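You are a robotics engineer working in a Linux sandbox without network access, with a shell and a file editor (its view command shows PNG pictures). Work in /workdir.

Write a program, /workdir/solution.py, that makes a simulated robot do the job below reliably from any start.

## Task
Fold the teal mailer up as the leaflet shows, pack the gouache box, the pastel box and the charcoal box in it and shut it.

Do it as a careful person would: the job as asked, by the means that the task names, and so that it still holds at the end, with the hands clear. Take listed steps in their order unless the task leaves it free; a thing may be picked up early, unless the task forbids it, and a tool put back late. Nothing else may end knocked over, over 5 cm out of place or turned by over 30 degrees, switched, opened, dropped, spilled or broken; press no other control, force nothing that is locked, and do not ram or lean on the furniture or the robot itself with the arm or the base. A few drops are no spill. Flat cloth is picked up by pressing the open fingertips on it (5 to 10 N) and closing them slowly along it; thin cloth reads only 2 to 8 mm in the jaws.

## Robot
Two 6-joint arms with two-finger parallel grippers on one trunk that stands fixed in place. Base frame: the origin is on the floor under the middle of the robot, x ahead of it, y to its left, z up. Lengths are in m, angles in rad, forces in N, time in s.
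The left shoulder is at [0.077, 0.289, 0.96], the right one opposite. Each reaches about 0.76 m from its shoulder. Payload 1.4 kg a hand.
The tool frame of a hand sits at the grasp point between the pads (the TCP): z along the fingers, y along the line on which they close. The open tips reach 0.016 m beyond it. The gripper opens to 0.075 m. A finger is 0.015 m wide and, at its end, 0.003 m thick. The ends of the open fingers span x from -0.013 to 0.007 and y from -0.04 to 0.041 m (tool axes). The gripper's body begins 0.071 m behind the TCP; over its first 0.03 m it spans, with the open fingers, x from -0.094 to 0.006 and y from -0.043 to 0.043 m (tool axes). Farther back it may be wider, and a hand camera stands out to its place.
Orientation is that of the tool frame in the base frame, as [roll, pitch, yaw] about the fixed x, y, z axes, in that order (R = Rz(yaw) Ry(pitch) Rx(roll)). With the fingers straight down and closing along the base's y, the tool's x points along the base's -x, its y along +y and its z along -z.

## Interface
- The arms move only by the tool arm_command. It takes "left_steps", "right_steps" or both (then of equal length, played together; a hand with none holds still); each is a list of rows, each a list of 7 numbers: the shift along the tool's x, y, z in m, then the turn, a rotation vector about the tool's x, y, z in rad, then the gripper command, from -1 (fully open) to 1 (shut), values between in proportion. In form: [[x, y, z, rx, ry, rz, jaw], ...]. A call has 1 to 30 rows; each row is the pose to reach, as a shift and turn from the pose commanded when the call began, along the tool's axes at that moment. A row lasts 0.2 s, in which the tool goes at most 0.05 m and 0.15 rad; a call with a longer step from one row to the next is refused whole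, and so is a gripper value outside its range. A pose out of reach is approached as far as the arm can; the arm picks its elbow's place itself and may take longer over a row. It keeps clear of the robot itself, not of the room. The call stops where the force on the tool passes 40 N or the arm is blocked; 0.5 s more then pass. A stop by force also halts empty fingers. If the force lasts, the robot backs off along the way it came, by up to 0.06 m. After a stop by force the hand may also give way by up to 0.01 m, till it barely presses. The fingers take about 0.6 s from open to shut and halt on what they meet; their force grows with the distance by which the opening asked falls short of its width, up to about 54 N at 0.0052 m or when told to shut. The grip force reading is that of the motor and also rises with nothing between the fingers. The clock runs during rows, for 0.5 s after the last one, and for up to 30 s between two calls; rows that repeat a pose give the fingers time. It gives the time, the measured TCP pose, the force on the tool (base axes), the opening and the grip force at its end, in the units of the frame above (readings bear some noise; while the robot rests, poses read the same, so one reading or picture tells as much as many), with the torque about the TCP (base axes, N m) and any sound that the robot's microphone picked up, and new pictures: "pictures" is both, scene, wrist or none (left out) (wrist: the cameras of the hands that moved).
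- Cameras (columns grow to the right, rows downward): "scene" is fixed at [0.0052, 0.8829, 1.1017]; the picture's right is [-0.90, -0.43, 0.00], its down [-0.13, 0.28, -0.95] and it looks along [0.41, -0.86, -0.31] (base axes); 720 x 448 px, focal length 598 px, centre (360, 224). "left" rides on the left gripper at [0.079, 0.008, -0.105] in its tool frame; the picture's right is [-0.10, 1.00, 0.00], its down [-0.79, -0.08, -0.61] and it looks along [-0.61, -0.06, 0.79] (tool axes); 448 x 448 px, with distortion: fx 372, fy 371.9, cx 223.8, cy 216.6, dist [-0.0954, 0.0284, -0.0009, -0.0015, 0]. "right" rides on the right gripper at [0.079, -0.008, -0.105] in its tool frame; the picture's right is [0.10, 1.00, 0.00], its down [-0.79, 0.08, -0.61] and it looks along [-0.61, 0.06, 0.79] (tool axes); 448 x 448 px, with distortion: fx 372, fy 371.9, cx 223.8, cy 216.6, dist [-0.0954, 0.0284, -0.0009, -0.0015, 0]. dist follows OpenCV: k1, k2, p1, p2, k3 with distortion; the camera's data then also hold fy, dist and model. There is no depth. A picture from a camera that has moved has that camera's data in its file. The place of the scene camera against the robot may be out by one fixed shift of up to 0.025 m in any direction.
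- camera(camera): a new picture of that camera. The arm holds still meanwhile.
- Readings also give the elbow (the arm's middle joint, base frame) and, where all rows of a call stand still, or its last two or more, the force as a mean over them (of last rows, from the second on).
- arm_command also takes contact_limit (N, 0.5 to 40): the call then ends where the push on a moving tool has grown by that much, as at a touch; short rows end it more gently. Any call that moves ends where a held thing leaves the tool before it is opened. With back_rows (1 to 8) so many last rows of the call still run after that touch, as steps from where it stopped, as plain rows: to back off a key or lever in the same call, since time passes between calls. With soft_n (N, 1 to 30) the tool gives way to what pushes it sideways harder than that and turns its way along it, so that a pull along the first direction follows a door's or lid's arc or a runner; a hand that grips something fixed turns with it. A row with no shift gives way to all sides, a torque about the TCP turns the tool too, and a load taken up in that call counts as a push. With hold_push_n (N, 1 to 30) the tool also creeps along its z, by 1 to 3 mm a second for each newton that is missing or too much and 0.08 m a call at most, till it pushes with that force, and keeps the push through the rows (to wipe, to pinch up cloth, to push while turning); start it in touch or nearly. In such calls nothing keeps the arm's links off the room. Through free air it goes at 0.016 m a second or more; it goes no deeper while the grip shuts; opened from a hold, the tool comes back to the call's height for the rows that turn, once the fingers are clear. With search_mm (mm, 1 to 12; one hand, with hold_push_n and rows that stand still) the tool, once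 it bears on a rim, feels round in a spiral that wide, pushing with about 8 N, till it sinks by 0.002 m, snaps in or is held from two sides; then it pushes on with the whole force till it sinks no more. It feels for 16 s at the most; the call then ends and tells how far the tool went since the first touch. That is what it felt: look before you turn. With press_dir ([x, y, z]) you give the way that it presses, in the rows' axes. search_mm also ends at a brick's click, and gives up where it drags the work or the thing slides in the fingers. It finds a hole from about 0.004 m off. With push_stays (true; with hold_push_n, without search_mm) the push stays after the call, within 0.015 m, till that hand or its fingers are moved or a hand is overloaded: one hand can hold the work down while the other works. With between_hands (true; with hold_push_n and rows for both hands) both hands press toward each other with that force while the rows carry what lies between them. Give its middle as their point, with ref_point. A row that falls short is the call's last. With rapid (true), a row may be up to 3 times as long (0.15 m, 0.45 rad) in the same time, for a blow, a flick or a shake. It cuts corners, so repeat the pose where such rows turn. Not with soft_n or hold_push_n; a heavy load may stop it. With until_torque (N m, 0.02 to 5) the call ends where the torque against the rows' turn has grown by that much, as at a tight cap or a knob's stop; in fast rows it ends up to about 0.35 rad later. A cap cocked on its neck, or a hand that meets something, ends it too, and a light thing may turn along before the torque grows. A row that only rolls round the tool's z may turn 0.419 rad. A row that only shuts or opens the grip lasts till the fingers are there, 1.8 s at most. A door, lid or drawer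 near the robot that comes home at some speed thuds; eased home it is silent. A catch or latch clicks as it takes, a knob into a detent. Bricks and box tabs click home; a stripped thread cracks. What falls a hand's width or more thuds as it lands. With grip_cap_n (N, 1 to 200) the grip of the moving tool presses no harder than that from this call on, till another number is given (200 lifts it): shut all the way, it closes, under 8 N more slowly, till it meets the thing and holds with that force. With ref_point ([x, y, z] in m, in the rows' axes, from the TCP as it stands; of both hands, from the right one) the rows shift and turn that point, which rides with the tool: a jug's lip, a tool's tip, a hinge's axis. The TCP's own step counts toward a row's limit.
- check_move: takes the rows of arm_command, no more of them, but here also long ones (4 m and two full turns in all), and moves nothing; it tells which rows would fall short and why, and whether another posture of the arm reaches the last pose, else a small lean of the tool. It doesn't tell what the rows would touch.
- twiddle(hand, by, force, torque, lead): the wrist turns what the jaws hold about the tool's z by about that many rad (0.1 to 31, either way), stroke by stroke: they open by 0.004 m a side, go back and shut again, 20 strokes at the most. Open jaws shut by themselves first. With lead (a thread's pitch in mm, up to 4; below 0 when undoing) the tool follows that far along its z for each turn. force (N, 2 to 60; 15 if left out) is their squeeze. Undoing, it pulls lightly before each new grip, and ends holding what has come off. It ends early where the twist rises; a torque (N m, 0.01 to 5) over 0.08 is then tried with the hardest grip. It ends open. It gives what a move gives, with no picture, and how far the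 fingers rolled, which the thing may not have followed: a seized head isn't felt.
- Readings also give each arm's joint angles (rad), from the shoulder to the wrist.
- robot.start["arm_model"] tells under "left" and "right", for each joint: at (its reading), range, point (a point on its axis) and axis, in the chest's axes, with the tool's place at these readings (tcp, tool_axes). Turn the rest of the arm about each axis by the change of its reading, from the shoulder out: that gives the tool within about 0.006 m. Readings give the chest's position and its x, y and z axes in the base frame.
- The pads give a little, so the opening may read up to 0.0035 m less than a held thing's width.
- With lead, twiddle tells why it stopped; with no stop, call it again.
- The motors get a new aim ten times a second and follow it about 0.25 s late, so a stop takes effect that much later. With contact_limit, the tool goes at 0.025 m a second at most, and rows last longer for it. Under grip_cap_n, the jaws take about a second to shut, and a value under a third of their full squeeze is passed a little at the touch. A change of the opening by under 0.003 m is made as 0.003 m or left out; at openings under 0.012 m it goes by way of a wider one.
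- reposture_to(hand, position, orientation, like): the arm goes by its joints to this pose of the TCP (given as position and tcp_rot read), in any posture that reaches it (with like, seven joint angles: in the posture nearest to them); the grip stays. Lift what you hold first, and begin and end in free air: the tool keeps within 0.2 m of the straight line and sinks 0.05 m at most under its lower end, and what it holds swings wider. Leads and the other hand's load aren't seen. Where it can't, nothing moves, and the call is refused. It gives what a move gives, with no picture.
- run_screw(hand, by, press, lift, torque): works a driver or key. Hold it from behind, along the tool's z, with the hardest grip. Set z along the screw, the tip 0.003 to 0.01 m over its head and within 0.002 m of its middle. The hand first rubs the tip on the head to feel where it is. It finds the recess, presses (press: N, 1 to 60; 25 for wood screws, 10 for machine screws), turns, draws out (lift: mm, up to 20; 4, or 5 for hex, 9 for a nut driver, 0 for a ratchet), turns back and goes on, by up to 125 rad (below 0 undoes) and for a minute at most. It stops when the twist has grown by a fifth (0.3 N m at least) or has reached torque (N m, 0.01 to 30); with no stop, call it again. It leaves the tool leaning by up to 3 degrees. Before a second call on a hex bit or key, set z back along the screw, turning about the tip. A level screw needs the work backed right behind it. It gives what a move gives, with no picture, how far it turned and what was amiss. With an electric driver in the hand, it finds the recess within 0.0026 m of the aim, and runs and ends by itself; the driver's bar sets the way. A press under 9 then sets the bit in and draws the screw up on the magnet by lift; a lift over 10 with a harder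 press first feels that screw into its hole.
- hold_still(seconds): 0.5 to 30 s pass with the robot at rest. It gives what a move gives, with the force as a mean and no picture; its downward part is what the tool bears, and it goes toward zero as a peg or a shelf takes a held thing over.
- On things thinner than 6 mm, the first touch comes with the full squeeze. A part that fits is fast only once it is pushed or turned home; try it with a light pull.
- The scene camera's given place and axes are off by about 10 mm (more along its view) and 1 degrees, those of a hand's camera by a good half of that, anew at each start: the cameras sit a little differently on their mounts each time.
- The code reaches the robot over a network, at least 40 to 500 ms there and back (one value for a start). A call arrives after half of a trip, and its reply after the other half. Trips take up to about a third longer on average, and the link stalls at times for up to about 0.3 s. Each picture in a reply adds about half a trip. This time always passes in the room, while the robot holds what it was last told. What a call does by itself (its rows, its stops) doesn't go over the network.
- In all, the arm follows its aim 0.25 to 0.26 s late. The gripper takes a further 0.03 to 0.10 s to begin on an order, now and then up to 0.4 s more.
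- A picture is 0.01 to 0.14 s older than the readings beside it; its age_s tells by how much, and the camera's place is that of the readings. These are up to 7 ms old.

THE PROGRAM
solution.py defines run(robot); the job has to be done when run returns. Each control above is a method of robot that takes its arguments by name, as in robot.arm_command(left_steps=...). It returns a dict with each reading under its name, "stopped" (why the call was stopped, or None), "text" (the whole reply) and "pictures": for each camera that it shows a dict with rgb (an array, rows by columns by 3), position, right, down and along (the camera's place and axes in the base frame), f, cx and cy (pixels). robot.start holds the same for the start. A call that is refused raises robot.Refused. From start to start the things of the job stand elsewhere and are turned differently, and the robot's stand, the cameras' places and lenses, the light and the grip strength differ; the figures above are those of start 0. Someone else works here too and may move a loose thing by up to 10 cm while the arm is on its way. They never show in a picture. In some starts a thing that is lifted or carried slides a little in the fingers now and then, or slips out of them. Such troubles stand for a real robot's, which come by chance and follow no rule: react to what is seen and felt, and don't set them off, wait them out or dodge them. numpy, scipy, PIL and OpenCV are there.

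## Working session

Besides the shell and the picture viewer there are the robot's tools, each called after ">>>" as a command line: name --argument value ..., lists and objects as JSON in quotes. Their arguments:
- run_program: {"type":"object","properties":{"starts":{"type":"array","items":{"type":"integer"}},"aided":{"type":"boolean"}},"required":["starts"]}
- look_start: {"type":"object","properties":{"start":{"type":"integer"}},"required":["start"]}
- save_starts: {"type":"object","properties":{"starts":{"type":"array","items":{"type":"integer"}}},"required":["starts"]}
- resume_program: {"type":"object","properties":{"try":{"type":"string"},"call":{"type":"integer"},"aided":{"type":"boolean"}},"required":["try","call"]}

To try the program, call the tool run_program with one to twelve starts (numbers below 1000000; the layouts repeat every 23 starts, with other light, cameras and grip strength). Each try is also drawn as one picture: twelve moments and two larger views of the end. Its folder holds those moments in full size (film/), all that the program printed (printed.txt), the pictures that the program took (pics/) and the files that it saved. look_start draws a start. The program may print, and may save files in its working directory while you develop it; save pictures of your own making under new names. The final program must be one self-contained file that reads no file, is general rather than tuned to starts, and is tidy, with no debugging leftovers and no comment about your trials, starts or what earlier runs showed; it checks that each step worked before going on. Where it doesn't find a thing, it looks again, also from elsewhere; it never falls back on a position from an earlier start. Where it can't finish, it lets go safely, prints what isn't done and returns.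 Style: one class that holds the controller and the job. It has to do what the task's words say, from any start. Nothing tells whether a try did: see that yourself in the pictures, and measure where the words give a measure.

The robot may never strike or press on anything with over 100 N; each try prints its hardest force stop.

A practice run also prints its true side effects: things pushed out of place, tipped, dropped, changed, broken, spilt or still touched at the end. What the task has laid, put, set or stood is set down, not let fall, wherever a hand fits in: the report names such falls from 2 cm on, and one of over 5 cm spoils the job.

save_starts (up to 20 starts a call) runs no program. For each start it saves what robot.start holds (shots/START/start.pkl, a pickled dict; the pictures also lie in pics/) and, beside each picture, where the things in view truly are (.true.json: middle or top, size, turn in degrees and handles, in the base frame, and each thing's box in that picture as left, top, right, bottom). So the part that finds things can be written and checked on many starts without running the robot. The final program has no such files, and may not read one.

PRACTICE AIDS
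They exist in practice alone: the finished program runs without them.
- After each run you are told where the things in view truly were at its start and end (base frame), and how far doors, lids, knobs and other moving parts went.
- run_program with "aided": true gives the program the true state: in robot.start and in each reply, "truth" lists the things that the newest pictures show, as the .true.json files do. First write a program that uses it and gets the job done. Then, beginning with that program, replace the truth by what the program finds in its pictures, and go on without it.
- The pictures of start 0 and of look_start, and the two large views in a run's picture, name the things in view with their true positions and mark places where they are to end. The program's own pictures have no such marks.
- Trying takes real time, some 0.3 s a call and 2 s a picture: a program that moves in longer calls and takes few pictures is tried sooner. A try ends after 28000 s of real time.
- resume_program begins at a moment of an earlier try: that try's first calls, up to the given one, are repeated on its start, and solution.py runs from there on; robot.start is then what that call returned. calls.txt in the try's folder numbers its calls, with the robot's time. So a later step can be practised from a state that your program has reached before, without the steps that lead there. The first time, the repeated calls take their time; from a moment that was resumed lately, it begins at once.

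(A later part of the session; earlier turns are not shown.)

```bash
cd /workdir && cat dev/plan.py dev/push.py dev/pack.py dev/e21.py dev/e22.py; for i in 24 25 26 27 28 29 30 31 32 33 34 35 36 37; do echo "## e$i"; cat dev/e$i.py; done
```

```text
def gaps(c, hand, q, opening):
    """Room (m) that an arm has at each of these postures."""
    B = body_balls(hand, q, opening)
    g = (B[..., 2] - BODY_RADII).min(-1) - TABLE_Z - 0.02
    d = np.stack([B[..., 0] - .157, np.abs(B[..., 2] - .847) - .047], -1)
    g = np.minimum(g, (np.linalg.norm(np.maximum(d, 0), axis=-1) + np.minimum(d.max(-1), 0) - BODY_RADII)[..., :-3].min(-1) - 0.01)
    o, M = c.belief.mailer(); local = (B - o) @ M
    for n, (R, t) in panel_frames({a: v * DEG for a, v in c.S.items()}).items():
        g = np.minimum(g, (panel_gap(n, (local - t) @ R) - BODY_RADII).min(-1))
    for centre, yaw, half in getattr(c, 'blocks', ()):
        d = np.abs((B - centre) @ Rz(yaw)) - half
        g = np.minimum(g, (np.linalg.norm(np.maximum(d, 0), axis=-1) + np.minimum(d.max(-1), 0) - BODY_RADII).min(-1))
    k = c.where(OTHER[hand]); O = body_balls(OTHER[hand], solve_arm(OTHER[hand], k.tip - k.R @ TIP, k.R)[0], k.width)[12:]
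    D = np.sqrt(np.maximum((B * B).sum(-1)[..., None] + (O * O).sum(-1) - 2 * B @ O.T, 0)) - BODY_RADII[:, None] - BODY_RADII[12:]
    return np.minimum(g, D.min((-1, -2)) - 0.015)

def route(c, hand, a, b, opening):
    weight = np.array([.4, .4, .35, .25, .2, .1])
    ends = np.array([a, b]); tight = gaps(c, hand, ends, opening) - 0.003
    def free(p, q):
        path = p + (q - p) * np.linspace(0, 1, 2 + int(np.linalg.norm((q - p) * weight) / 0.015))[:, None]
        need = np.minimum((tight + 0.15 * np.linalg.norm((path[:, None] - ends) * weight, axis=-1)).min(1), 0.025)
        return (gaps(c, hand, path, opening) >= need).all()
    if free(a, b): return [a, b]
    rng = np.random.default_rng(1); trees = [[[a]], [[b]]]
    for n in range(600):
        tree, other = trees[n % 2], trees[1 - n % 2]
        base = tree[rng.integers(len(tree))]
        q = np.clip(base[-1] + rng.normal(size=6) * .05 / weight + (other[0][0] - base[-1]) * rng.uniform(0, .4), Q_LOW + .1, Q_HIGH - .1)
        near = min(tree, key=lambda p: np.linalg.norm((p[-1] - q) * weight))
        if not free(near[-1], q): continue
        tree.append(near + [q])
        near = min(other, key=lambda p: np.linalg.norm((p[-1] - q) * weight))
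        if free(near[-1], q):
            path = (tree[-1] + near[::-1])[::1 - 2 * (n % 2)]; out = [path[0]]; i = 0
            while i < len(path) - 1:
                i = next(j for j in range(len(path) - 1, i, -1) if j == i + 1 or free(path[i], path[j])); out.append(path[i])
            return out
    raise RuntimeError(f'no route {tight}')

def travel(c, hand, goal, **options):
    joints = lambda k: solve_arm(hand, k.tip - k.R @ TIP, k.R)[0]
    way = route(c, hand, joints(c.aim[hand]), joints(goal), max(goal.width, c.aim[hand].width)); rows = []
    for a, b in zip(way, way[1:]):
        p, R = chain(hand, a + (b - a) * np.linspace(0, 1, 21)[:, None])[2:]
        n = int(np.ceil(20 * max(np.linalg.norm(np.diff(p, axis=0), axis=1).max() / 0.035, np.linalg.norm(turn_vector(np.swapaxes(R[:-1], 1, 2) @ R[1:]), axis=1).max() / 0.125)) or 1)
        rows += [goal._replace(tip=p + R @ TIP, R=R) for p, R in zip(*chain(hand, a + (b - a) * (np.arange(1, n + 1) / n)[:, None])[2:])]
    if len(way) > 2: c.say('route', hand, len(way), len(rows))
    return c.play({hand: rows}, **options)
Ctl.swing = travel
Ctl.park = lambda c, h: travel(c, h, key(0, (260, 380 * SIDE[h], 920), (0,), c.aim[h].width * 1000))
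from scipy.optimize import linprog

def push_options():
    """Places on the flat blank's rim to push at: point, outward normal, the blank's twist about its origin per metre."""
    middle, gyration, options = np.array([0, 0.052]), 0.14, []
    spots = [((40, -125.5), (0, -1)), ((80, -125.5), (0, -1)), ((105, -123.5), (0, -1)), ((149, -88), (1, 0)), ((200, -55), (0, -1)), ((238, -31), (1, 0)),
             ((238, 31), (1, 0)), ((200, 55), (0, 1)), ((149, 88), (1, 0)), ((144, 195), (1, 0)), ((118, 222), (.33, .94)), ((82, 265), (1, 0)), ((40, 300.5), (0, 1)), ((5, 300.5), (0, 1))]
    for s in (1, -1):
        for p, n in spots:
            p, n = np.array(p) * (s, 1) * MM, unit(n) * (s, 1)
            for slant in (-0.25, 0, 0.25):
                f, r = -Rz(slant)[:2, :2] @ n, p - middle
                spin = (r[0] * f[1] - r[1] * f[0]) / gyration ** 2
                way = f + spin * np.array([-r[1], r[0]])
                options.append([*p, *n, *np.r_[f + spin * np.array([middle[1], -middle[0]]), spin] / np.linalg.norm(way)])
    return np.array(options)

PUSHES = push_options()

def carried(twist, s, p):
    """Where a point of the blank gets to after s of a constant twist."""
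    a = twist[2] * s + 1e-9
    c, d = math.sin(a) / a, (1 - math.cos(a)) / a
    return Rz(a) @ p + s * np.array([c * twist[0] - d * twist[1], d * twist[0] + c * twist[1], 0])

def push_to(c, x, y, yaw):
    last = None
    for _ in range(10):
        c.sync(); o, M = c.belief.mailer()
        dyaw = wrap(yaw * DEG - c.belief.x[POSE][5]); d = Rz(-dyaw / 2) @ M.T @ (np.array([x, y, TABLE_Z]) - o)
        c.say('push', c.pose())
        if np.linalg.norm(d) < .015 and abs(dyaw) < .06: break
        plans = []
        for k, (u, v, nu, nv, *tw) in enumerate(PUSHES):
            p, n = np.array([u, v, 0]), np.array([nu, nv, 0])
            path = np.array([o + M @ (p + .016 * n)] + [o + M @ carried(tw, s, p + .004 * n) for s in np.arange(0, .161, .02)])
            best = None
            for h in HANDS:
                az = math.degrees(math.atan2(path[3, 1] - .3 * SIDE[h], path[3, 0] - BASE_X))
                for lean in (2, 25):
                    R = hand_axes(az, lean)
                    if lean > 5 and unit(path[3] - path[1]) @ Rz(az * DEG)[:, 0] > .3: continue
                    q, m = solve_arm(h, np.r_[path[:1] + .04 * UP, path] - R @ TIP, R)
                    m = np.minimum(m, (platform(body_balls(h, q, 0.)) - .015) * 10)
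                    ok = int(np.cumprod(m > .12).sum())
                    if ok >= 5 and (best is None or ok > best[0]): best = (ok, h, R)
            if best: plans.append((k, path[0], (best[0] - 3) * .02, *best[1:]))
        T = PUSHES[[p[0] for p in plans], 4:].T * [[1], [1], [.17]]
        res = linprog(np.r_[np.ones(len(plans)), np.full(6, 4.)], A_eq=np.c_[T, np.eye(3), -np.eye(3)], b_eq=[*d[:2], dyaw * .17])
        i = int(res.x[:-6].argmax()); k, start, most, h, R = plans[i]; s = min(res.x[i], most)
        u, v, nu, nv, *tw = PUSHES[k]; p = np.array([u + .004 * nu, v + .004 * nv, 0])
        c.say('   ', h, (PUSHES[k, :4] * 1000).round(), round(s, 3), res.x[res.x > 1e-3], len(plans), 'expect', (o + M @ carried(tw, s, np.zeros(3)))[:2], round((c.belief.x[POSE][5] + tw[2] * s) / DEG))
        at = lambda p, push=0: Key(p, R, 0., .97, -push * UP)
        if last == OTHER[h]: c.park(last)
        last = h
        c.swing(h, at(start + .04 * UP)); c.move(h, at(start + .008 * UP)); c.move(h, at(start, 3), speed=.03)
        c.move(h, *[at(o + M @ carried(tw, t, p), 3) for t in np.linspace(0, s + .004, 2 + int(s / .015))], speed=.08); c.tips('pushed', h)
        c.move(h, at(c.where(h).tip + .05 * UP))
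    if last: c.park(last)

def platform(B):
    d = np.stack([B[..., 0] - .157, np.abs(B[..., 2] - .847) - .047], -1)
    return (np.linalg.norm(np.maximum(d, 0), axis=-1) + np.minimum(d.max(-1), 0) - BODY_RADII)[..., :-3].min(-1)
BL = [(np.array([.724, -.328, .87]), 0., np.array([.1, .21, .135]))]
TRAY = {'front': 90, 'back': 90, 'lid': -21, 'tuck': 14, **{f'{a} {b}': 90 for a in HANDS for b in ('front ear', 'back ear', 'outer', 'top', 'inner')}}
def pack(c, name, z0):
    h = 'right'; t = c.truth[name]; x, y, _ = t['centre']; size = np.array(t['size']) / MM
    G = lambda z, w, head, jaw=None: key(0, (x / MM, y / MM, 740 + z), (head, 15), w, jaw)
    head = max((t['yaw'], t['yaw'] + 180), key=lambda a: solve_arm(h, G(4, 75, a).tip, G(4, 75, a).R)[1])
    c.swing(h, G(60, 75, head)); c.move(h, G(4, 75, head), exact=1); f0 = c.call('hold_still', seconds=.5)
    c.move(h, G(4, size[1], head, 1), hold=9, grip_cap_n=20); w = c.reply['right_gripper_width'] / MM; c.say(name, 'w', w, c.reply['right_grasp_force'])
    c.move(h, G(110, w, head, 1)); f1 = c.call('hold_still', seconds=.5); c.say(f0['right_ft_force'], f1['right_ft_force'])
    P = lambda z, w, jaw=None, push=0: c.K(0, (0, 2, z), (180, 15), w, jaw, push)
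    c.move(h, P(110, w, 1)); c.move(h, P(z0 + 14, w, 1), exact=1); c.tips('in', h)
    c.move(h, P(z0 + 4, w, 1, 3), speed=.03, hold=1, pictures='scene'); c.tips('down', h)
    c.move(h, P(z0 + 4, w + 9), hold=2, grip_cap_n=200); c.move(h, P(110, w + 9), pictures='wrist'); c.say(c.truth[name]); c.sync()

def prebend(c, h, name, spot, heading, span, tilt=32):
    """spot: inner fingertip; heading: such that the hand's left finger is the inner one (tilt>0) """
    s = 1 if tilt > 0 else -1
    inward = Rz(heading * DEG)[:, 1] * s
    K = lambda z, t, w, jaw=None, back=0, push=0: c.K(s, np.array([*spot, z]) + inward * back, (heading, 2, -t * s), w, jaw, push)
    c.swing(h, K(40, -2.8, 75, back=3))
    c.move(h, K(10, -2.8, 75, back=3), hold=1)
    c.move(h, K(3, -2.8, 75, back=3, push=8), speed=0.03, hold=1); c.tips('press', h)
    c.move(h, K(3, -2.8, span + 1.5, push=8), hold=1); c.tips('near', h)
    w = span + .5
    c.move(h, K(3, -1.5, w, push=24))
    c.move(h, K(3, -1.5, w, 1, push=24), hold=1, grip_cap_n=18); c.tips('grip', h)
    w = c.reply[h + '_gripper_width'] * 1000
    c.move(h, *[K(3, a, w, 1, push=24) for a in (10, 20, abs(tilt))], spin=0.4); c.tips('roll', h)
    c.move(h, K(3, abs(tilt), 75, back=1, push=10), hold=1, grip_cap_n=200); c.tips('open', h)
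    c.move(h, K(15, abs(tilt), 75, back=1), K(50, 0, 75))

def exp(c):
    c.restore('023_start1/a')
    push_to(c, .395, .05, 8)
    c.sync(); c.checkpoint('w')
    prebend(c, 'right', 'front wall', (-45, -57), 0, 66.5)
    c.park('right'); c.sync()
    prebend(c, 'left', 'tuck', (0, 236), 0, 64.5, -32)
    c.sync(); c.tips('end'); c.say(c.pose()); c.checkpoint('p')
def moment(a): return .007 * min(a, 10.4 + .35 * a)

def exp(c):
    c.restore('030_start1/p')
    L = lambda v, z, push=0, roll=-45, u=-25: c.K(0, (u, v, z), (0, 0, roll), 0, .97, push)
    R = lambda v, z, push=0, roll=55, u=28: c.K(0, (u, v, z), (0, 0, roll), 0, .97, push)
    c.swing('left', L(-5, 50)); c.move('left', L(-5, 12)); c.move('left', L(-5, 3, 20), speed=.03); c.tips('hold', 'left')
    c.swing('right', R(-145, 45)); c.move('right', R(-145, 12)); c.move('right', R(-145, 4), speed=.03, hold=1, exact=1); c.tips('low', 'right')
    c.move('right', R(-116, 5), speed=.04, pictures='scene'); c.tips('in', 'right')
    Q = lambda a: Rx(-a * DEG)
    F = lambda a, s=.052: Q(a)[:, 2] * moment(a) / s
    steps = [(R(-109, 18, F(25, .066)), Q(25)), (R(-99, 33, F(40, .06)), Q(40))]
    steps += [(R(*arc('front', (0, -111, -1.5), front=a)[1:], F(a)), Q(a)) for a in (55, 70, 85, 100, 115, 130, 145, 160)]
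    c.trace('right', steps, tag='f', also=['left'])
    c.move('left', L(20, 20), L(60, 50), L(315, 60, roll=-42), L(315, 12, roll=-42), pictures='scene'); c.tips('left off', 'right'); c.sync()
    c.checkpoint('f')
    L = lambda v, z, push=0, roll=-55, u=0: c.K(0, (u, v, z), (0, 0, roll), 0, .97, push)
    c.move('left', L(315, 4, roll=-42), speed=.03, hold=1, exact=1); c.tips('low', 'left')
    c.move('left', L(290, 5, roll=-42), speed=.04, pictures='scene'); c.tips('in', 'left')
    Q = lambda a: Rx(a * DEG)
    steps = [(L(278, 30, roll=-48), Q(10)), (L(262, 60), Q(20)), (L(245, 100), Q(30))]
    for v, a, lid in ((275, 27, 15), (241, 36, 16), (216, 45, 16), (190, 55, 15), (150, 68, 8), (114, 80, 0), (114, 95, 0), (114, 110, 0), (114, 125, 0), (114, 140, 0), (114, 152, 0)):
        p = arc('tuck' if v > 241 else 'lid' if v > 126 else 'back', (0, v, -1.5), back=a, lid=lid, tuck=13)
        steps.append((L(*p[1:], Q(a)[:, 2] * moment(a) / (v - 59) / MM), Q(a)))
    c.trace('left', steps, tag='b', also=['right'])
    B = lambda a: L(*arc('back', (0, 114, -1.5), back=a)[1:])
    c.move('left', *map(B, (130, 110, 90, 70)), L(130, 60), speed=.1, pictures='scene'); c.tips('back', 'left')
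    c.move('right', R(-15, 35), R(-50, 80), R(-120, 90), speed=.08, pictures='scene'); c.tips('off', 'right')
    c.call('hold_still', seconds=10); c.call('camera', camera='scene'); c.tips('10s'); c.say(c.pose()); c.checkpoint('b')
## e24
def moment(a): return .007 * min(a, 10.4 + .35 * a)

def exp(c):
    c.restore('032_start1/f')
    R = lambda v, z, push=0, roll=55, u=28: c.K(0, (u, v, z), (0, 0, roll), 0, .97, push)
    L = lambda v, z, push=0, roll=-55, w=45, u=0: c.K(-1, (u, v, z), (0, 0, roll), w, None if w else .97, push)
    c.move('left', L(315, 5, roll=-42, w=0), speed=.03, hold=1, exact=1); c.tips('low', 'left')
    c.move('left', L(288, 6, roll=-42, w=0), speed=.04, pictures='scene'); c.tips('in', 'left')
    c.move('left', L(272, 46, roll=-48, w=0), L(268, 48), speed=.05, pictures='scene'); c.tips('open', 'left')
    for v in (235, 205, 175, 145, 118):
        c.move('left', L(v, 48), speed=.06)
    Q = lambda a: Rx(a * DEG)
    steps = []
    for v, a in ((120, 48), (116, 60), (114, 75), (114, 90), (114, 105), (114, 120), (114, 133), (114, 146)):
        p = arc('back', (0, v, -1.5), back=a)
        steps.append((L(*p[1:], Q(a)[:, 2] * moment(a) / (v - 59) / MM, w=45 if a < 100 else 20), Q(a)))
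    c.trace('left', steps, )
    B = lambda a: L(*arc('back', (0, 114, -1.5), back=a)[1:], w=20)
    top = c.aim['left']
    for dwell, more in ((3, 0), (6, 0), (12, 0), (24, 0), (10, 6), (20, 6)):
        c.move('left', top._replace(force=top.force + more * c.belief.mailer()[1] @ Q(146)[:, 2])); c.call('hold_still', seconds=dwell); c.call('camera', camera='scene'); c.tips(f'held {dwell}', 'left', 'right')
        c.move('left', *map(B, (130, 110, 90, 70, 60)), speed=.1, pictures='scene'); c.tips('back')
        c.move('left', *map(B, (70, 90, 110, 130)), speed=.1)
    c.move('left', *map(B, (110, 90, 70)), L(130, 60, w=20), speed=.1, pictures='scene'); c.tips('back', 'left')
    c.move('right', R(-25, 45), R(-60, 75), R(-120, 90), speed=.08, pictures='scene'); c.tips('off', 'right')
    c.call('hold_still', seconds=20); c.call('camera', camera='scene'); c.tips('20s'); c.say(c.pose())
## e25
def exp(c):
    c.resume('034', 211); c.S = S = {'front': 88, 'back': 80, 'tuck': 14}
    c.sync(); c.park('right'); c.move('left', c.K(0, (0, 190, 60), (0, 0, -55), 20))
    c.say([card_room(c, 'left', W(c, hold_key(z, 40)), S) for z in (110, 40)])
    grab(c, 1); carry(c, 1, .45, .12, -90)
    ears(c, 1, S); c.say(c.pose())
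## e26
def exp(c):
    c.resume('036', 243); c.S = S = {'front': 90, 'back': 70, 'tuck': 14, 'right back ear': 70, 'right front ear': 67}
    side(c, 1, S); c.say(c.pose())
## e27
def exp(c):
    c.restore('032_start1/f'); back_wall(c); c.S = S = {'front': 88, 'back': c.angle('back wall'), 'tuck': 14}
    c.sync(); c.park('right')
    grab(c, 1); carry(c, 1, .45, .12, -90); S['back'] = c.angle('back wall')
    ears(c, 1, S); c.say(c.pose())
    S.update({'back': c.angle('back wall'), 'right back ear': 85, 'right front ear': 88}); c.sync()
    side(c, 1, S); c.say(c.pose())
## e28
def exp(c):
    c.restore('032_start1/f'); c.blocks = [(np.array([.724, -.328, .87]), 0., np.array([.1, .21, .135]))]; c.fresh = []; c.sync()
    back_wall(c); c.S = {'front': 88, 'back': c.angle('back wall'), 'tuck': 14}
    c.sync(); c.park('right')
    grab(c, 1); carry(c, 'left', hold_key(40, 3), .44, .11, -90); c.S['back'] = c.angle('back wall')
    ears(c, 1); c.say(c.pose()); let_go(c, 'left'); c.park('left'); c.sync(); grab(c, -1)
    ears(c, -1); pinch_ear(c); let_go(c, 'right'); c.sync(); c.tips('free')
    side(c, 1, ear_key(35, 3)); c.say(c.pose())
## e29
BL = [(np.array([.724, -.328, .87]), 0., np.array([.1, .21, .135]))]
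def exp(c):
    c.resume('041', 241); c.blocks = BL; c.S = {'front': 90, 'back': 64, 'tuck': 14, **{f'{a} {b} ear': 88 for a in HANDS for b in ('front', 'back')}}
    pinch_ear(c); let_go(c, 'right'); lean_lid(c); c.sync(); c.tips('free')
    side(c, 1, swung(ear_key(35, 3), (0, 59, 1.5), (4, 0, 0))); c.say(c.pose())
## e30
BL = [(np.array([.724, -.328, .87]), 0., np.array([.1, .21, .135]))]
def rep(c, tag):
    c.call('camera', camera='scene'); c.tips(tag, 'right'); c.say('     ', [c.truth['right ' + n]['now'] for n in ('outer wall', 'wall top', 'inner wall')], [l for l in c.log[-2][1]['text'].split('\n') if 'sound' in l or 'click' in l])
def exp(c):
    c.resume('042', 273); c.blocks = BL; h = 'right'
    K = lambda u, z, w, roll=0, jaw=None, f=0: W(c, key(f, (u, -5, z), axes2(90, 22, roll), w, jaw))
    c.move(h, K(88, 30, 26), hold=1); c.move(h, K(85, 12, 32), speed=.04, exact=1); rep(c, 'low')
    for w in (22, 17, 13):
        c.move(h, K(101 - w / 2 - 1, 14, w), hold=2); rep(c, f'w{w}')
    c.move(h, K(94, 14, 12, 0, 1), hold=3); rep(c, 'shut')
    c.move(h, K(94, 14, 12, 10, 1), hold=3); rep(c, 'roll')
    c.move(h, K(94, 14, 12, 0, 1), hold=3); rep(c, 'unroll')
    c.move(h, K(90, 14, 26), hold=3); rep(c, 'open')
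## e31
BL = [(np.array([.724, -.328, .87]), 0., np.array([.1, .21, .135]))]
def exp(c):
    c.resume('042', 271); c.blocks = BL; c.S = {'front': 90, 'back': 90, 'lid': -21, 'tuck': 14, **{f'{a} {b} ear': 90 for a in HANDS for b in ('front', 'back')}}
    squeeze(c, 1); let_go(c, 'left'); c.park('left'); c.sync()
    carry(c, 'right', wall_key(13, 10), .44, .04, -90)
    side(c, -1, mirrored(wall_key(13, 10), -1)); c.say(c.pose())
    let_go(c, 'left', 90); c.park('left'); let_go(c, 'right', 90); c.park('right'); c.call('camera', camera='scene'); c.tips('end')
## e32
BL = [(np.array([.724, -.328, .87]), 0., np.array([.1, .21, .135]))]
def press_top(c, s):
    h = hands(s)[0]; K = lambda z, push=0: W(c, flap_key(82, z, f=0, push=push), s)
    c.swing(h, K(100)); c.move(h, K(76), exact=1)
    for push in (4, 10, 18):
        r = c.move(h, K(70, push), speed=.03, hold=1, pictures='scene'); c.tips(f'top{push}', h)
    c.move(h, K(100), pictures='scene'); c.tips('off', h)

def exp(c):
    c.resume('045', 306); c.blocks = BL
    c.S = {'front': 90, 'back': 90, 'lid': -21, 'tuck': 14, **{f'{a} {b}': 90 for a in HANDS for b in ('front ear', 'back ear', 'outer', 'top', 'inner')}}
    c.sync(); press_top(c, 1); c.park('right'); c.sync(); press_top(c, -1); c.park('left'); c.sync(); c.tips('end')
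    c.say({n: t['now'] for n, t in c.truth.items() if 'now' in t})
## e33
BL = [(np.array([.724, -.328, .87]), 0., np.array([.1, .21, .135]))]
def exp(c):
    c.resume('046', 323); c.blocks = BL
    c.S = {'front': 90, 'back': 90, 'lid': -21, 'tuck': 14, **{f'{a} {b}': 90 for a in HANDS for b in ('front ear', 'back ear', 'outer', 'top', 'inner')}}
    c.sync(); s = -1; h = 'left'; K = lambda z, w, push=0: W(c, wall_key(z, w)._replace(force=-push * UP), s)
    c.swing(h, K(100, 30)); c.move(h, K(26, 30), exact=1); c.tips('in', h)
    c.move(h, K(26, 10), hold=2, grip_cap_n=6); c.tips('grip', h)
    for z, push in ((20, 4), (14, 8), (10, 14)):
        c.move(h, K(z, 10, push), speed=.03, hold=1, pictures='scene'); c.tips(f'wipe{push}', h)
    c.move(h, K(12, 30), hold=1, grip_cap_n=200); c.move(h, K(100, 30)); c.park(h)
    c.sync(); c.tips('end')
    c.say({n: t['now'] for n, t in c.truth.items() if 'now' in t})
## e34
BL = [(np.array([.724, -.328, .87]), 0., np.array([.1, .21, .135]))]
TRAY = {'front': 90, 'back': 90, 'lid': -21, 'tuck': 14, **{f'{a} {b}': 90 for a in HANDS for b in ('front ear', 'back ear', 'outer', 'top', 'inner')}}
def pack(c, name, z0):
    h = 'right'; t = c.truth[name]; x, y, _ = t['centre']; size = np.array(t['size']) / MM
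    G = lambda z, w, head, jaw=None: key(0, (x / MM, y / MM, 740 + z), (head, 15), w, jaw)
    head = max((t['yaw'], t['yaw'] + 180), key=lambda a: solve_arm(h, G(4, 75, a).tip, G(4, 75, a).R)[1])
    c.swing(h, G(60, 75, head)); c.move(h, G(4, 75, head), exact=1); f0 = c.call('hold_still', seconds=.5)
    c.move(h, G(4, size[1], head, 1), hold=3, grip_cap_n=20); w = c.reply['right_gripper_width'] / MM; c.say(name, 'w', w, c.reply['right_grasp_force'])
    c.move(h, G(110, w, head, 1)); f1 = c.call('hold_still', seconds=.5); c.say(f0['right_ft_force'], f1['right_ft_force'])
    P = lambda z, w, jaw=None, push=0: c.K(0, (0, 2, z), (180, 15), w, jaw, push)
    c.move(h, P(110, w, 1)); c.move(h, P(z0 + 14, w, 1), exact=1); c.tips('in', h)
    c.move(h, P(z0 + 4, w, 1, 3), speed=.03, hold=1, pictures='scene'); c.tips('down', h)
    c.move(h, P(z0 + 4, w + 9), hold=2, grip_cap_n=200); c.move(h, P(110, w + 9), pictures='wrist'); c.say(c.truth[name]); c.sync()

def exp(c):
    c.resume('047', 334); c.blocks = BL; c.S = dict(TRAY); c.sync()
    for name, z in (('gouache box', 3), ('pastel box', 20), ('charcoal box', 37)): pack(c, name, z)
    c.park('right'); c.sync(); c.tips('end')
## e35
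def exp(c):
    c.resume('049', 376); c.blocks = BL; c.S = dict(TRAY); c.sync()
    pack(c, 'charcoal box', 37)
    c.park('right'); c.sync(); c.tips('end')
## e36
def exp(c):
    c.resume('050', 391); c.blocks = BL; c.S = dict(TRAY); c.sync()
    hold_front(c, -1); fold_wing(c, -1); c.park('left'); let_go(c, 'right'); c.park('right'); c.sync()
    hold_front(c, 1); fold_wing(c, 1); c.say('WINGS', c.calls); fold_tuck(c); c.say('TUCK', c.calls, c.pose())
## e37
def exp(c):
    c.resume('053', 454); c.blocks = BL; c.S = {**TRAY, 'lid': -2, 'tuck': 64, 'left wing': 92, 'right wing': 92}; c.sync()
    shut(c); c.park('right'); c.call('hold_still', seconds=20); c.call('camera', camera='scene'); c.tips('end')
    c.say({n: t['now'] for n, t in c.truth.items() if 'now' in t})
```

```bash
cd /workdir && sed -n 535,600p runs/006_start1/solution.py; cat tools/des2.py tools/lib2.py tools/pics.py tools/lay.py; ls runs; cat shots/1/pics/*left*.true.json | head -c 2500
```

```text
        dark = ((v.teal < .15) & (v.light < .33 * np.percentile(v.light, 95))).astype(np.uint8)
        return cv2.dilate(cv2.morphologyEx(dark, cv2.MORPH_OPEN, np.ones((7, 7))), np.ones((3, 3))).astype(np.float32)

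    def reachable(self, hand, p, R):
        return solve_arm(hand, *self.belief.pose_to_read(hand, p - R @ TIP, R))[1]

    def W(self, u, v, z):
        o, A = self.belief.mailer(); return o + A @ (np.array([u, v, z], float) * MM)

    def M(self, p):
        o, A = self.belief.mailer(); return (p - o) @ A / MM

    def A(self, heading, lean=0, roll=0):
        return self.belief.mailer()[1] @ hand_axes(heading * DEG, lean * DEG, roll * DEG)

    def sync(self):
        t = self.truth['teal mailer']
        self.belief.place_mailer(*t['centre'][:2], t['yaw'] * DEG, 0.0005, 0.005)

    def calibrate(self, n=10):
        self.sync(); c = self.belief.mailer()[0]; rng = np.random.default_rng(1)
        for h in HANDS:
            self.swing(OTHER[h], [0.3, 0.33 * SIDE[OTHER[h]], 0.93], DOWN)
            poses = []
            while len(poses) < n:
                p = c + [rng.uniform(-.16, .08), rng.uniform(-.17, .17), rng.uniform(.04, .17)]
                R = hand_axes(rng.uniform(-1.7, 1.7), rng.uniform(-.4, .5), rng.uniform(-.5, .5))
                cp = p + R @ [0.073, 0, -0.12]; al = R @ [-0.61, 0, 0.79]
                if al[2] > -0.55 or cp[0] < 0.24 or cp[2] < 0.88 or p[0] < 0.25: continue
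                hit = cp + al * (0.743 - cp[2]) / al[2]
                if np.linalg.norm(hit[:2] - c[:2]) > 0.1 or self.reachable(h, p, R) < 0.12: continue
                poses.append((p, R))
            poses.sort(key=lambda x: solve_arm(h, *x)[0][5])
            views = []
            for p, R in poses:
                v = self.view(h, self.swing(h, p, R, pictures='wrist')); views.append(v)
                x, P, m = self.belief.fit(v, self.blind(v)); self.belief.x, self.belief.P = x, P
            img = np.mean([v.light for v in views], 0)
            for s in (-1, 1):
                tip = TIP + [0, s * 0.039, 0]
                px = fingertip_pixel(img, v.pixels((v.p + v.R @ tip - v.place) @ v.axes)[0])
                self.belief.see_fingertip(v, tip, px)
            self.say(h, (self.belief.x[ARM[h]] * 1000).round(0))
            self.move(h, self.aim(h)[0] * [1, 1, 0] + [0, 0, .88])
        self.swing('right', [0.3, -0.25, 0.9], DOWN)

    def checkpoint(self, name):
        pickle.dump({k: (v.__dict__ if k == 'belief' else v) for k, v in self.__dict__.items() if k not in ('robot', 'log', 'out')}, open(name + '.ck', 'wb'))
        self.say('checkpoint', name, self.calls); print('checkpoint', name, self.calls)

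    def restore(self, path):
        d = pickle.load(open('/workdir/runs/' + path + '.ck', 'rb')); self.belief.__dict__.update(d.pop('belief')); self.__dict__.update(d)

    def show(self, tag, *hands):
        s = f'{tag} #{self.calls} t{self.reply["time"]:.0f}'
        for h in hands:
            s += f' {h[0]} aim{self.M(self.aim(h)[0]).round(1)} is{self.M(self.where(h)[0]).round(1)} F{(np.array(self.reply[h + "_ft_force"]) @ self.belief.mailer()[1]).round(0)} w{self.reply[h + "_gripper_width"] * 1000:.1f}'
        t = self.truth['teal mailer']; o = self.M(np.array(t['centre']))
        s += f' | box{o.round(0)} {t["yaw"] - self.belief.x[POSE][5] / DEG:.0f} tilt{t["tilt"]} '
        s += ' '.join(''.join(w[0] for w in n.split()) + f'={t["now"]:.0f}' + ('' if n in self.fresh else '?') for n, t in sorted(self.truth.items()) if abs(t.get('now', 0)) > 0.7)
        self.say(s)

    def save(self):
        pickle.dump(self.log, open('log.pkl', 'wb'))
def exp(c):
    c.calibrate(); c.checkpoint('cal')
import sys; sys.path.insert(0,'/workdir/tools'); from lib2 import *
exec(open('/workdir/dev/ctl.py').read().split('class Ctl')[0]); exec(open('/workdir/dev/keys.py').read())
np.set_printoptions(precision=1)
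PART=['tip']*24+['finger']*36+['root']*10+['plate']*16+['motor']*3+['stalk']*3+['cam','j5a','j5b','wrist','j4','j45','fore1','fore2','fore3','fore4','elbow']
def joints(h,k,x,y,yaw):
    Q=about(2,np.radians(yaw)); o=np.stack(np.broadcast_arrays(x,y,TABLE_Z),-1)
    return solve_arm(h,o+Q@(k.tip-k.R@TIP),Q@k.R)
def platform(B):
    d=np.stack([B[...,0]-.157, np.abs(B[...,2]-.847)-.047],-1)
    return (np.linalg.norm(np.maximum(d,0),axis=-1)+np.minimum(d.max(-1),0)-BODY_RADII)[...,:-3].min(-1)
def leaflet(B,x0=.585,y1=.02):
    d=np.stack([(x0-B[...,0])*.8+(B[...,2]-TABLE_Z)*.6, B[...,1]-y1],-1)
    return (np.linalg.norm(np.maximum(d,0),axis=-1)+np.minimum(d.max(-1),0)-BODY_RADII).min(-1)
def puzzle(B):
    d=np.stack([.44-B[...,1], B[...,2]-TABLE_Z-.025],-1)
    return (np.linalg.norm(np.maximum(d,0),axis=-1)+np.minimum(d.max(-1),0)-BODY_RADII).min(-1)
def room(h,keys,x,y,yaw):
    m=9
    for k in keys:
        q,mm=joints(h,k,x,y,yaw); B=body_balls(h,q,k.width)
        m=np.minimum(m,np.minimum(mm,np.minimum(platform(B)-.015,np.minimum(leaflet(B),puzzle(B)))*10))
    return m
def gapmap(kl,kr,x,y,yaw,names=False):
    a,b=[body_balls(h,joints(h,k,x,y,yaw)[0],k.width)[...,24:,:] for h,k in (('left',kl),('right',kr))]; r=BODY_RADII[24:]
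    G=np.sqrt(np.maximum((a*a).sum(-1)[...,:,None]+(b*b).sum(-1)[...,None,:]-2*a@np.swapaxes(b,-1,-2),0))-r[:,None]-r
    if names: i,j=np.unravel_index(G.argmin(),G.shape); return round(G.min()/MM),PART[i+24],PART[j+24]
    return G.min((-1,-2))
def both(L,R,x,y,yaw,s=1):
    if s<0: L,R=[mirrored(k,-1) for k in R],[mirrored(k,-1) for k in L]
    m=np.minimum(room('left',L,x,y,yaw),room('right',R,x,y,yaw))
    for a in L:
        for b in R: m=np.minimum(m,(gapmap(a,b,x,y,yaw)-.02)*10)
    return m
XS,YS=np.arange(.34,.501,.02),np.arange(.20,-.121,-.04)
def chart(fn,yaws):
    X,Y=np.meshgrid(XS,YS,indexing='ij'); M=[fn(X,Y,X*0+a) for a in yaws]
    print('     '+' '.join(f'{a:<9}' for a in yaws), ' (y .20..-.12)')
    for i in range(len(XS))[::-1]:
        if any((m[i]>.03).any() for m in M): print(f'{XS[i]:.2f} '+' '.join(''.join('.' if v<.03 else '-' if v<.1 else str(min(9,int(v*10))) for v in m[i]) for m in M))
def gap(k,angles,skip=(),first=0):
    B=(k.tip+(BALLS+BALL_TRAVEL*k.width-TIP)@k.R.T)[first:]; r=BALL_RADII[first:]; best=((B[:,2]-r).min(),'table','')
    for n,(R,t) in panel_frames({a:v*DEG for a,v in angles.items()}).items():
        g=panel_gap(n,(B-t)@R)-r
        if n not in skip: best=min(best,(g.min(),n,PART[first+g.argmin()]))
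    return round(best[0]/MM),*best[1:]
import os; os.environ['OMP_NUM_THREADS']='1'; os.environ['OPENBLAS_NUM_THREADS']='1'
import glob, sys, pickle, json
sys.path.insert(0,'/workdir/tools')
for f in sorted(glob.glob('/workdir/src/*.py')): exec(compile(open(f).read(),f,'exec'))
np.set_printoptions(precision=4, suppress=True, linewidth=170)
from mont import mont
def truth(r): return {t['name'].replace('teal mailer ',''):t for t in r['truth']}
import sys; sys.path.insert(0,'/workdir/tools'); from lib2 import *
import __main__
def load(run=None):
    d=sorted(glob.glob(f'/workdir/runs/{run or ""}*'))[-1]
    return pickle.load(open(d+'/log.pkl','rb'))
if __name__=='__main__':
    # pics.py run cam crop(x0,y0,x1,y1) zoom cols calls...
    run,cam,crop,zoom,cols=sys.argv[1:6]; calls=list(map(int,sys.argv[6:])); x0,y0,x1,y1=map(int,crop.split(',')); ims=[]
    for n,r,x in load(run):
        if cam in r.get('pictures',{}) and (n in calls or not calls):
            im=cv2.resize(np.asarray(r['pictures'][cam]['rgb'])[y0:y1,x0:x1],None,fx=float(zoom),fy=float(zoom),interpolation=cv2.INTER_CUBIC)
            cv2.putText(im,str(n),(3,15),0,.5,(255,0,0),2); ims.append(im)
    cols=int(cols); ims+=[ims[0]*0]*(-len(ims)%cols)
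    cv2.imwrite('/workdir/view/a.png',np.vstack([np.hstack(ims[i:i+cols]) for i in range(0,len(ims),cols)])[...,::-1])
import sys,json,glob,cv2,numpy as np
sys.path.insert(0,'tools'); from lib2 import *
tiles=[]
for n in range(23):
    T={}
    for f in glob.glob(f'shots/{n}/pics/*.true.json'):
        for t in json.load(open(f))['things']: T[t['name']]=t
    im=np.full((210,280,3),255,np.uint8); S=200
    px=lambda p:np.int32(np.c_[140-np.asarray(p)[:,1]*S,200-np.asarray(p)[:,0]*S])
    for name,t in T.items():
        if name.startswith('teal mailer ') or 'size' not in t or 'centre' not in t: continue
        c=np.array(t['centre'][:2]); R=Rz(t.get('yaw',0)*DEG)[:2,:2]
        if name=='teal mailer':
            for P in PANELS.values(): cv2.polylines(im,[px(c+P[3]@R.T)],True,(140,140,0))
        else:
            q=np.array([[1,1],[1,-1],[-1,-1],[-1,1]])*np.array(t['size'][:2])/2
            cv2.polylines(im,[px(c+q@R.T)],True,(0,0,255) if name.endswith(' box') else (0,0,0))
            if name=='leaflet':
                a=R@[1,0]; b=R@[0,1]
                for d in (-0.474,0.126): cv2.polylines(im,[px([c+b*d-a*2,c+b*d+a*2])],False,(150,150,150))
    cv2.polylines(im,[px([[0.17,-.45],[0.17,.45]])],False,(255,0,0))
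    for s in(-1,1): cv2.circle(im,tuple(map(int,px([[.06,.3*s]])[0])),4,(255,0,0),-1)
    cv2.putText(im,str(n),(2,14),0,.5,(0,0,0)); cv2.rectangle(im,(0,0),(279,209),(200,200,200))
    m=T.get('teal mailer',{}); l=T.get('leaflet',{})
    print(n,m.get('centre',[0,0])[:2],m.get('yaw'),'|',l.get('centre',[0,0])[:2],l.get('yaw'))
    tiles.append(im)
tiles+=[tiles[0]*0]*2
cv2.imwrite('view/a.png',np.vstack([np.hstack(tiles[i:i+5]) for i in range(0,25,5)]))
003_start1
004_start1
005_start18
006_start1
007_start1
008_start1
009_start1
010_start1
011_start1
012_start1
013_start1
014_start1
015_start1
016_start1
017_start1
018_start1
019_start1
020_start1
021_start1
022_start1
023_start1
024_start1
025_start1
026_start1
027_start1
028_start1
029_start1
030_start1
031_start1
032_start1
033_start1
034_start1
035_start1
036_start1
037_start1
038_start1
039_start1
040_start1
041_start1
042_start1
043_start1
044_start1
045_start1
046_start1
047_start1
048_start1
049_start1
050_start1
051_start1
052_start1
053_start1
054_start1
{"time_s": 0.0, "things": [{"name": "teal mailer", "centre": [0.419, 0.068, 0.741], "size": [0.196, 0.118, 0.003], "yaw": -85.0, "tilt": 0, "foot_top_z": [0.74, 0.743], "box": [167, 138, 370, 265]}, {"name": "gouache box", "centre": [0.509, -0.245, 0.748], "size": [0.085, 0.05, 0.017], "yaw": -118.0, "tilt": 0, "foot_top_z": [0.74, 0.757], "box": [-13, 266, 64, 315]}, {"name": "teal mailer inside", "top": [0.423, 0.069, 0.743], "size": [0.152, 0.091], "yaw": -85.0}, {"name": "pastel box", "centre": [0.284, -0.202, 0.748], "size": [0.1, 0.048, 0.017], "yaw": 100.0, "tilt": 0, "foot_top_z": [0.74, 0.757], "box": [-17, 71, 32, 142]}, {"name": "charcoal box", "centre": [0.386, -0.265, 0.748], "size": [0.125, 0.032, 0.016], "yaw": -82.0, "tilt": 0, "foot_top_z": [0.74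, 0.756], "box": [-18, 187, 21, 227]}, {"name": "teal mailer front wall", "centre": [0.328, 0.06, 0.741], "moves": "turns", "axis": [-0.09, 1.0, 0.0], "pivot": [0.361, 0.063, 0.741], "now": 0.0, "shut_open": [90.0, 0.0], "box": [147, 67, 368, 177]}, {"name": "teal mailer right inner wall", "centre": [0.439, -0.136, 0.741], "handles": [[0.441, -0.161, 0.741]], "moves": "turns", "axis": [-1.0, -0.09, 0.0], "pivot": [0.436, -0.103, 0.741], "now": 0.0, "shut_open": [90.0, 0.0], "box": [42, 192, 135, 272]}, {"name": "teal mailer right front ear", "centre": [0.34, -0.061, 0.741], "handles": [[0.346, -0.081, 0.741]], "moves": "turns", "axis": [-1.0, -0.09, 0.0], "pivot": [0.335, -0.035, 0.741], "now": -0.0, "shut_open": [90.0, 0.0], "box": [98, 114, 169, 184]}, {"name": "teal mailer right wall top", "centre": [0.435, -0.1, 0.741], "moves": "turns", "axis": [-1.0, -0.09, 0.0], "pivot": [0.435, -0.096, 0.741], "now": 0.0, "shut_open": [90.0, 0.0], "box": [97, 191, 140, 272]}, {"name": "teal mailer left front ear", "centre": [0.317, 0.18, 0.741], "handles": [[0.319, 0.201, 0.741]], "moves": "turns", "axis": [1.0, 0.09, 0.0], "pivot": [0.318, 0.154, 0.741], "now": -0.0, "shut_open": [90.0, 0.0], "box": [363, 66, 430, 139]}, {"name": "teal mailer right outer wall", "centre": [0.432, -0.063, 0.741], "moves": "turns", "axis": [-1.0, -0.09, 0.0], "pivot": [0.429, -0.03, 0.741], "now": -0.0, "shut_open": [90.0, 0.0], "box": [102, 176, 196, 274]}, {"name": "teal mailer left outer wall", "centre": [0.407, 0.2, 0.741], "moves": "turns", "axis": [1.0, 0.09, 0.0], "pivot": [0.41, 0.166, 0.741], "now": -0.0, "shut_open": [90.0, 0.0], "box": [366, 125, 441, 236]}, {"name": "teal mailer right back ear", "centre": [0.522, 
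```

```bash
cd /workdir && python3 tools/lay.py && cat runs/054_start1/printed.txt | tail -30; ls runs/054_start1; cat runs/054_start1/log.txt
```

```text
0 [0.401, 0.204] -21.0 | [0, 0] None
1 [0.419, 0.068] -85.0 | [0.694, -0.328] -90.0
2 [0.304, 0.169] -104.0 | [0, 0] None
3 [0.441, 0.113] -63.0 | [0, 0] None
4 [0.372, 0.177] -39.0 | [0, 0] None
5 [0.29, 0.204] -60.0 | [0, 0] None
6 [0.363, 0.122] -106.0 | [0, 0] None
7 [0.405, 0.099] -101.0 | [0, 0] None
8 [0.422, 0.113] -79.0 | [0, 0] None
9 [0.356, 0.16] -84.0 | [0.684, -0.189] -91.0
10 [0.301, 0.126] -23.0 | [0, 0] None
11 [0.435, 0.226] 28.0 | [0, 0] None
12 [0.457, 0.079] -69.0 | [0, 0] None
13 [0.346, 0.093] -76.0 | [0, 0] None
14 [0.448, 0.154] -85.0 | [0, 0] None
15 [0.327, 0.127] -24.0 | [0, 0] None
16 [0.503, 0.145] 5.0 | [0, 0] None
17 [0.431, -0.035] -56.0 | [0, 0] None
18 [0.328, 0.04] -63.0 | [0, 0] None
19 [0.511, 0.183] 13.0 | [0, 0] None
20 [0.344, 0.182] -86.0 | [0, 0] None
21 [0.324, 0.179] -33.0 | [0, 0] None
22 [0.492, 0.084] -53.0 | [0, 0] None
calls.txt
film
film.png
log.pkl
log.txt
pics
printed.txt
snaps.pkl
solution.py
c1 m[-1.  8.  3.] x[0. 0. 0.] #461 r:L1,-10,170 R1,35,156 A165,39,22 w45.3 g1 F-2,4,3 | 0,0,1 y0 t0 l=15 tf=92 
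c3 m[-0. -6. -4.] x[-0.  1.  0.] #463 r:L-0,-24,135 R0,20,139 A-176,42,-8 w42.3 g1 F-1,3,4 | 0,0,1 y0 t0 l=28 tf=117 
c5 m[ 2. -5. -4.] x[-1. -0. -1.] #465 r:L-2,-41,100 R-1,-0,119 A-160,38,-32 w42.6 g2 F-0,1,4 | 0,0,1 y0 t0 l=47 tf=121 
c7 m[ 3. -3. -6.] x[-1. -1. -1.] #467 r:L-3,-46,74 R-2,-9,101 A-152,33,-46 w43.7 g3 F1,-1,5 | -0,2,1 y0 t0 l=63 tf=119 
B off #468 r:L0,-70,82 R0,-17,92 A-171,41,-14 w52.4 g0 F3,-3,2 | -0,2,1 y0 t0 l=71 tf=103 
press80 #469 r:L2,-71,89 R2,-20,79 A170,40,15 w49.5 g0 F1,-2,2 | -0,1,1 y0 t0 l=82 tf=97 
press87 #470 r:L4,-71,76 R4,-21,66 A170,40,15 w49.5 g0 F1,-3,4 | -0,1,1 y0 t0 l=91 tf=88 
press92 #471 r:L5,-71,75 R5,-21,64 A170,39,15 w49.2 g0 F1,0,10 | -0,1,1 y0 t0 
off #473 r:L0,-71,140 R-0,-20,129 A170,41,16 w49.5 g0 F0,-2,-2 | -0,1,1 y0 t0 
route right 3 20
end #476 | -0,1,1 y0 t0 
{'front wall': 89.2, 'right inner wall': 86.2, 'right front ear': 89.5, 'right wall top': 92.6, 'left front ear': 89.5, 'right outer wall': 89.6, 'left outer wall': 89.6, 'right back ear': 89.5, 'left wall top': 82.5, 'back wall': 91.1, 'left inner wall': 96.8, 'left back ear': 89.5, 'lid': 91.2, 'left lid wing': 91.7, 'right lid wing': 92.0, 'tuck flap': 88.4}
```

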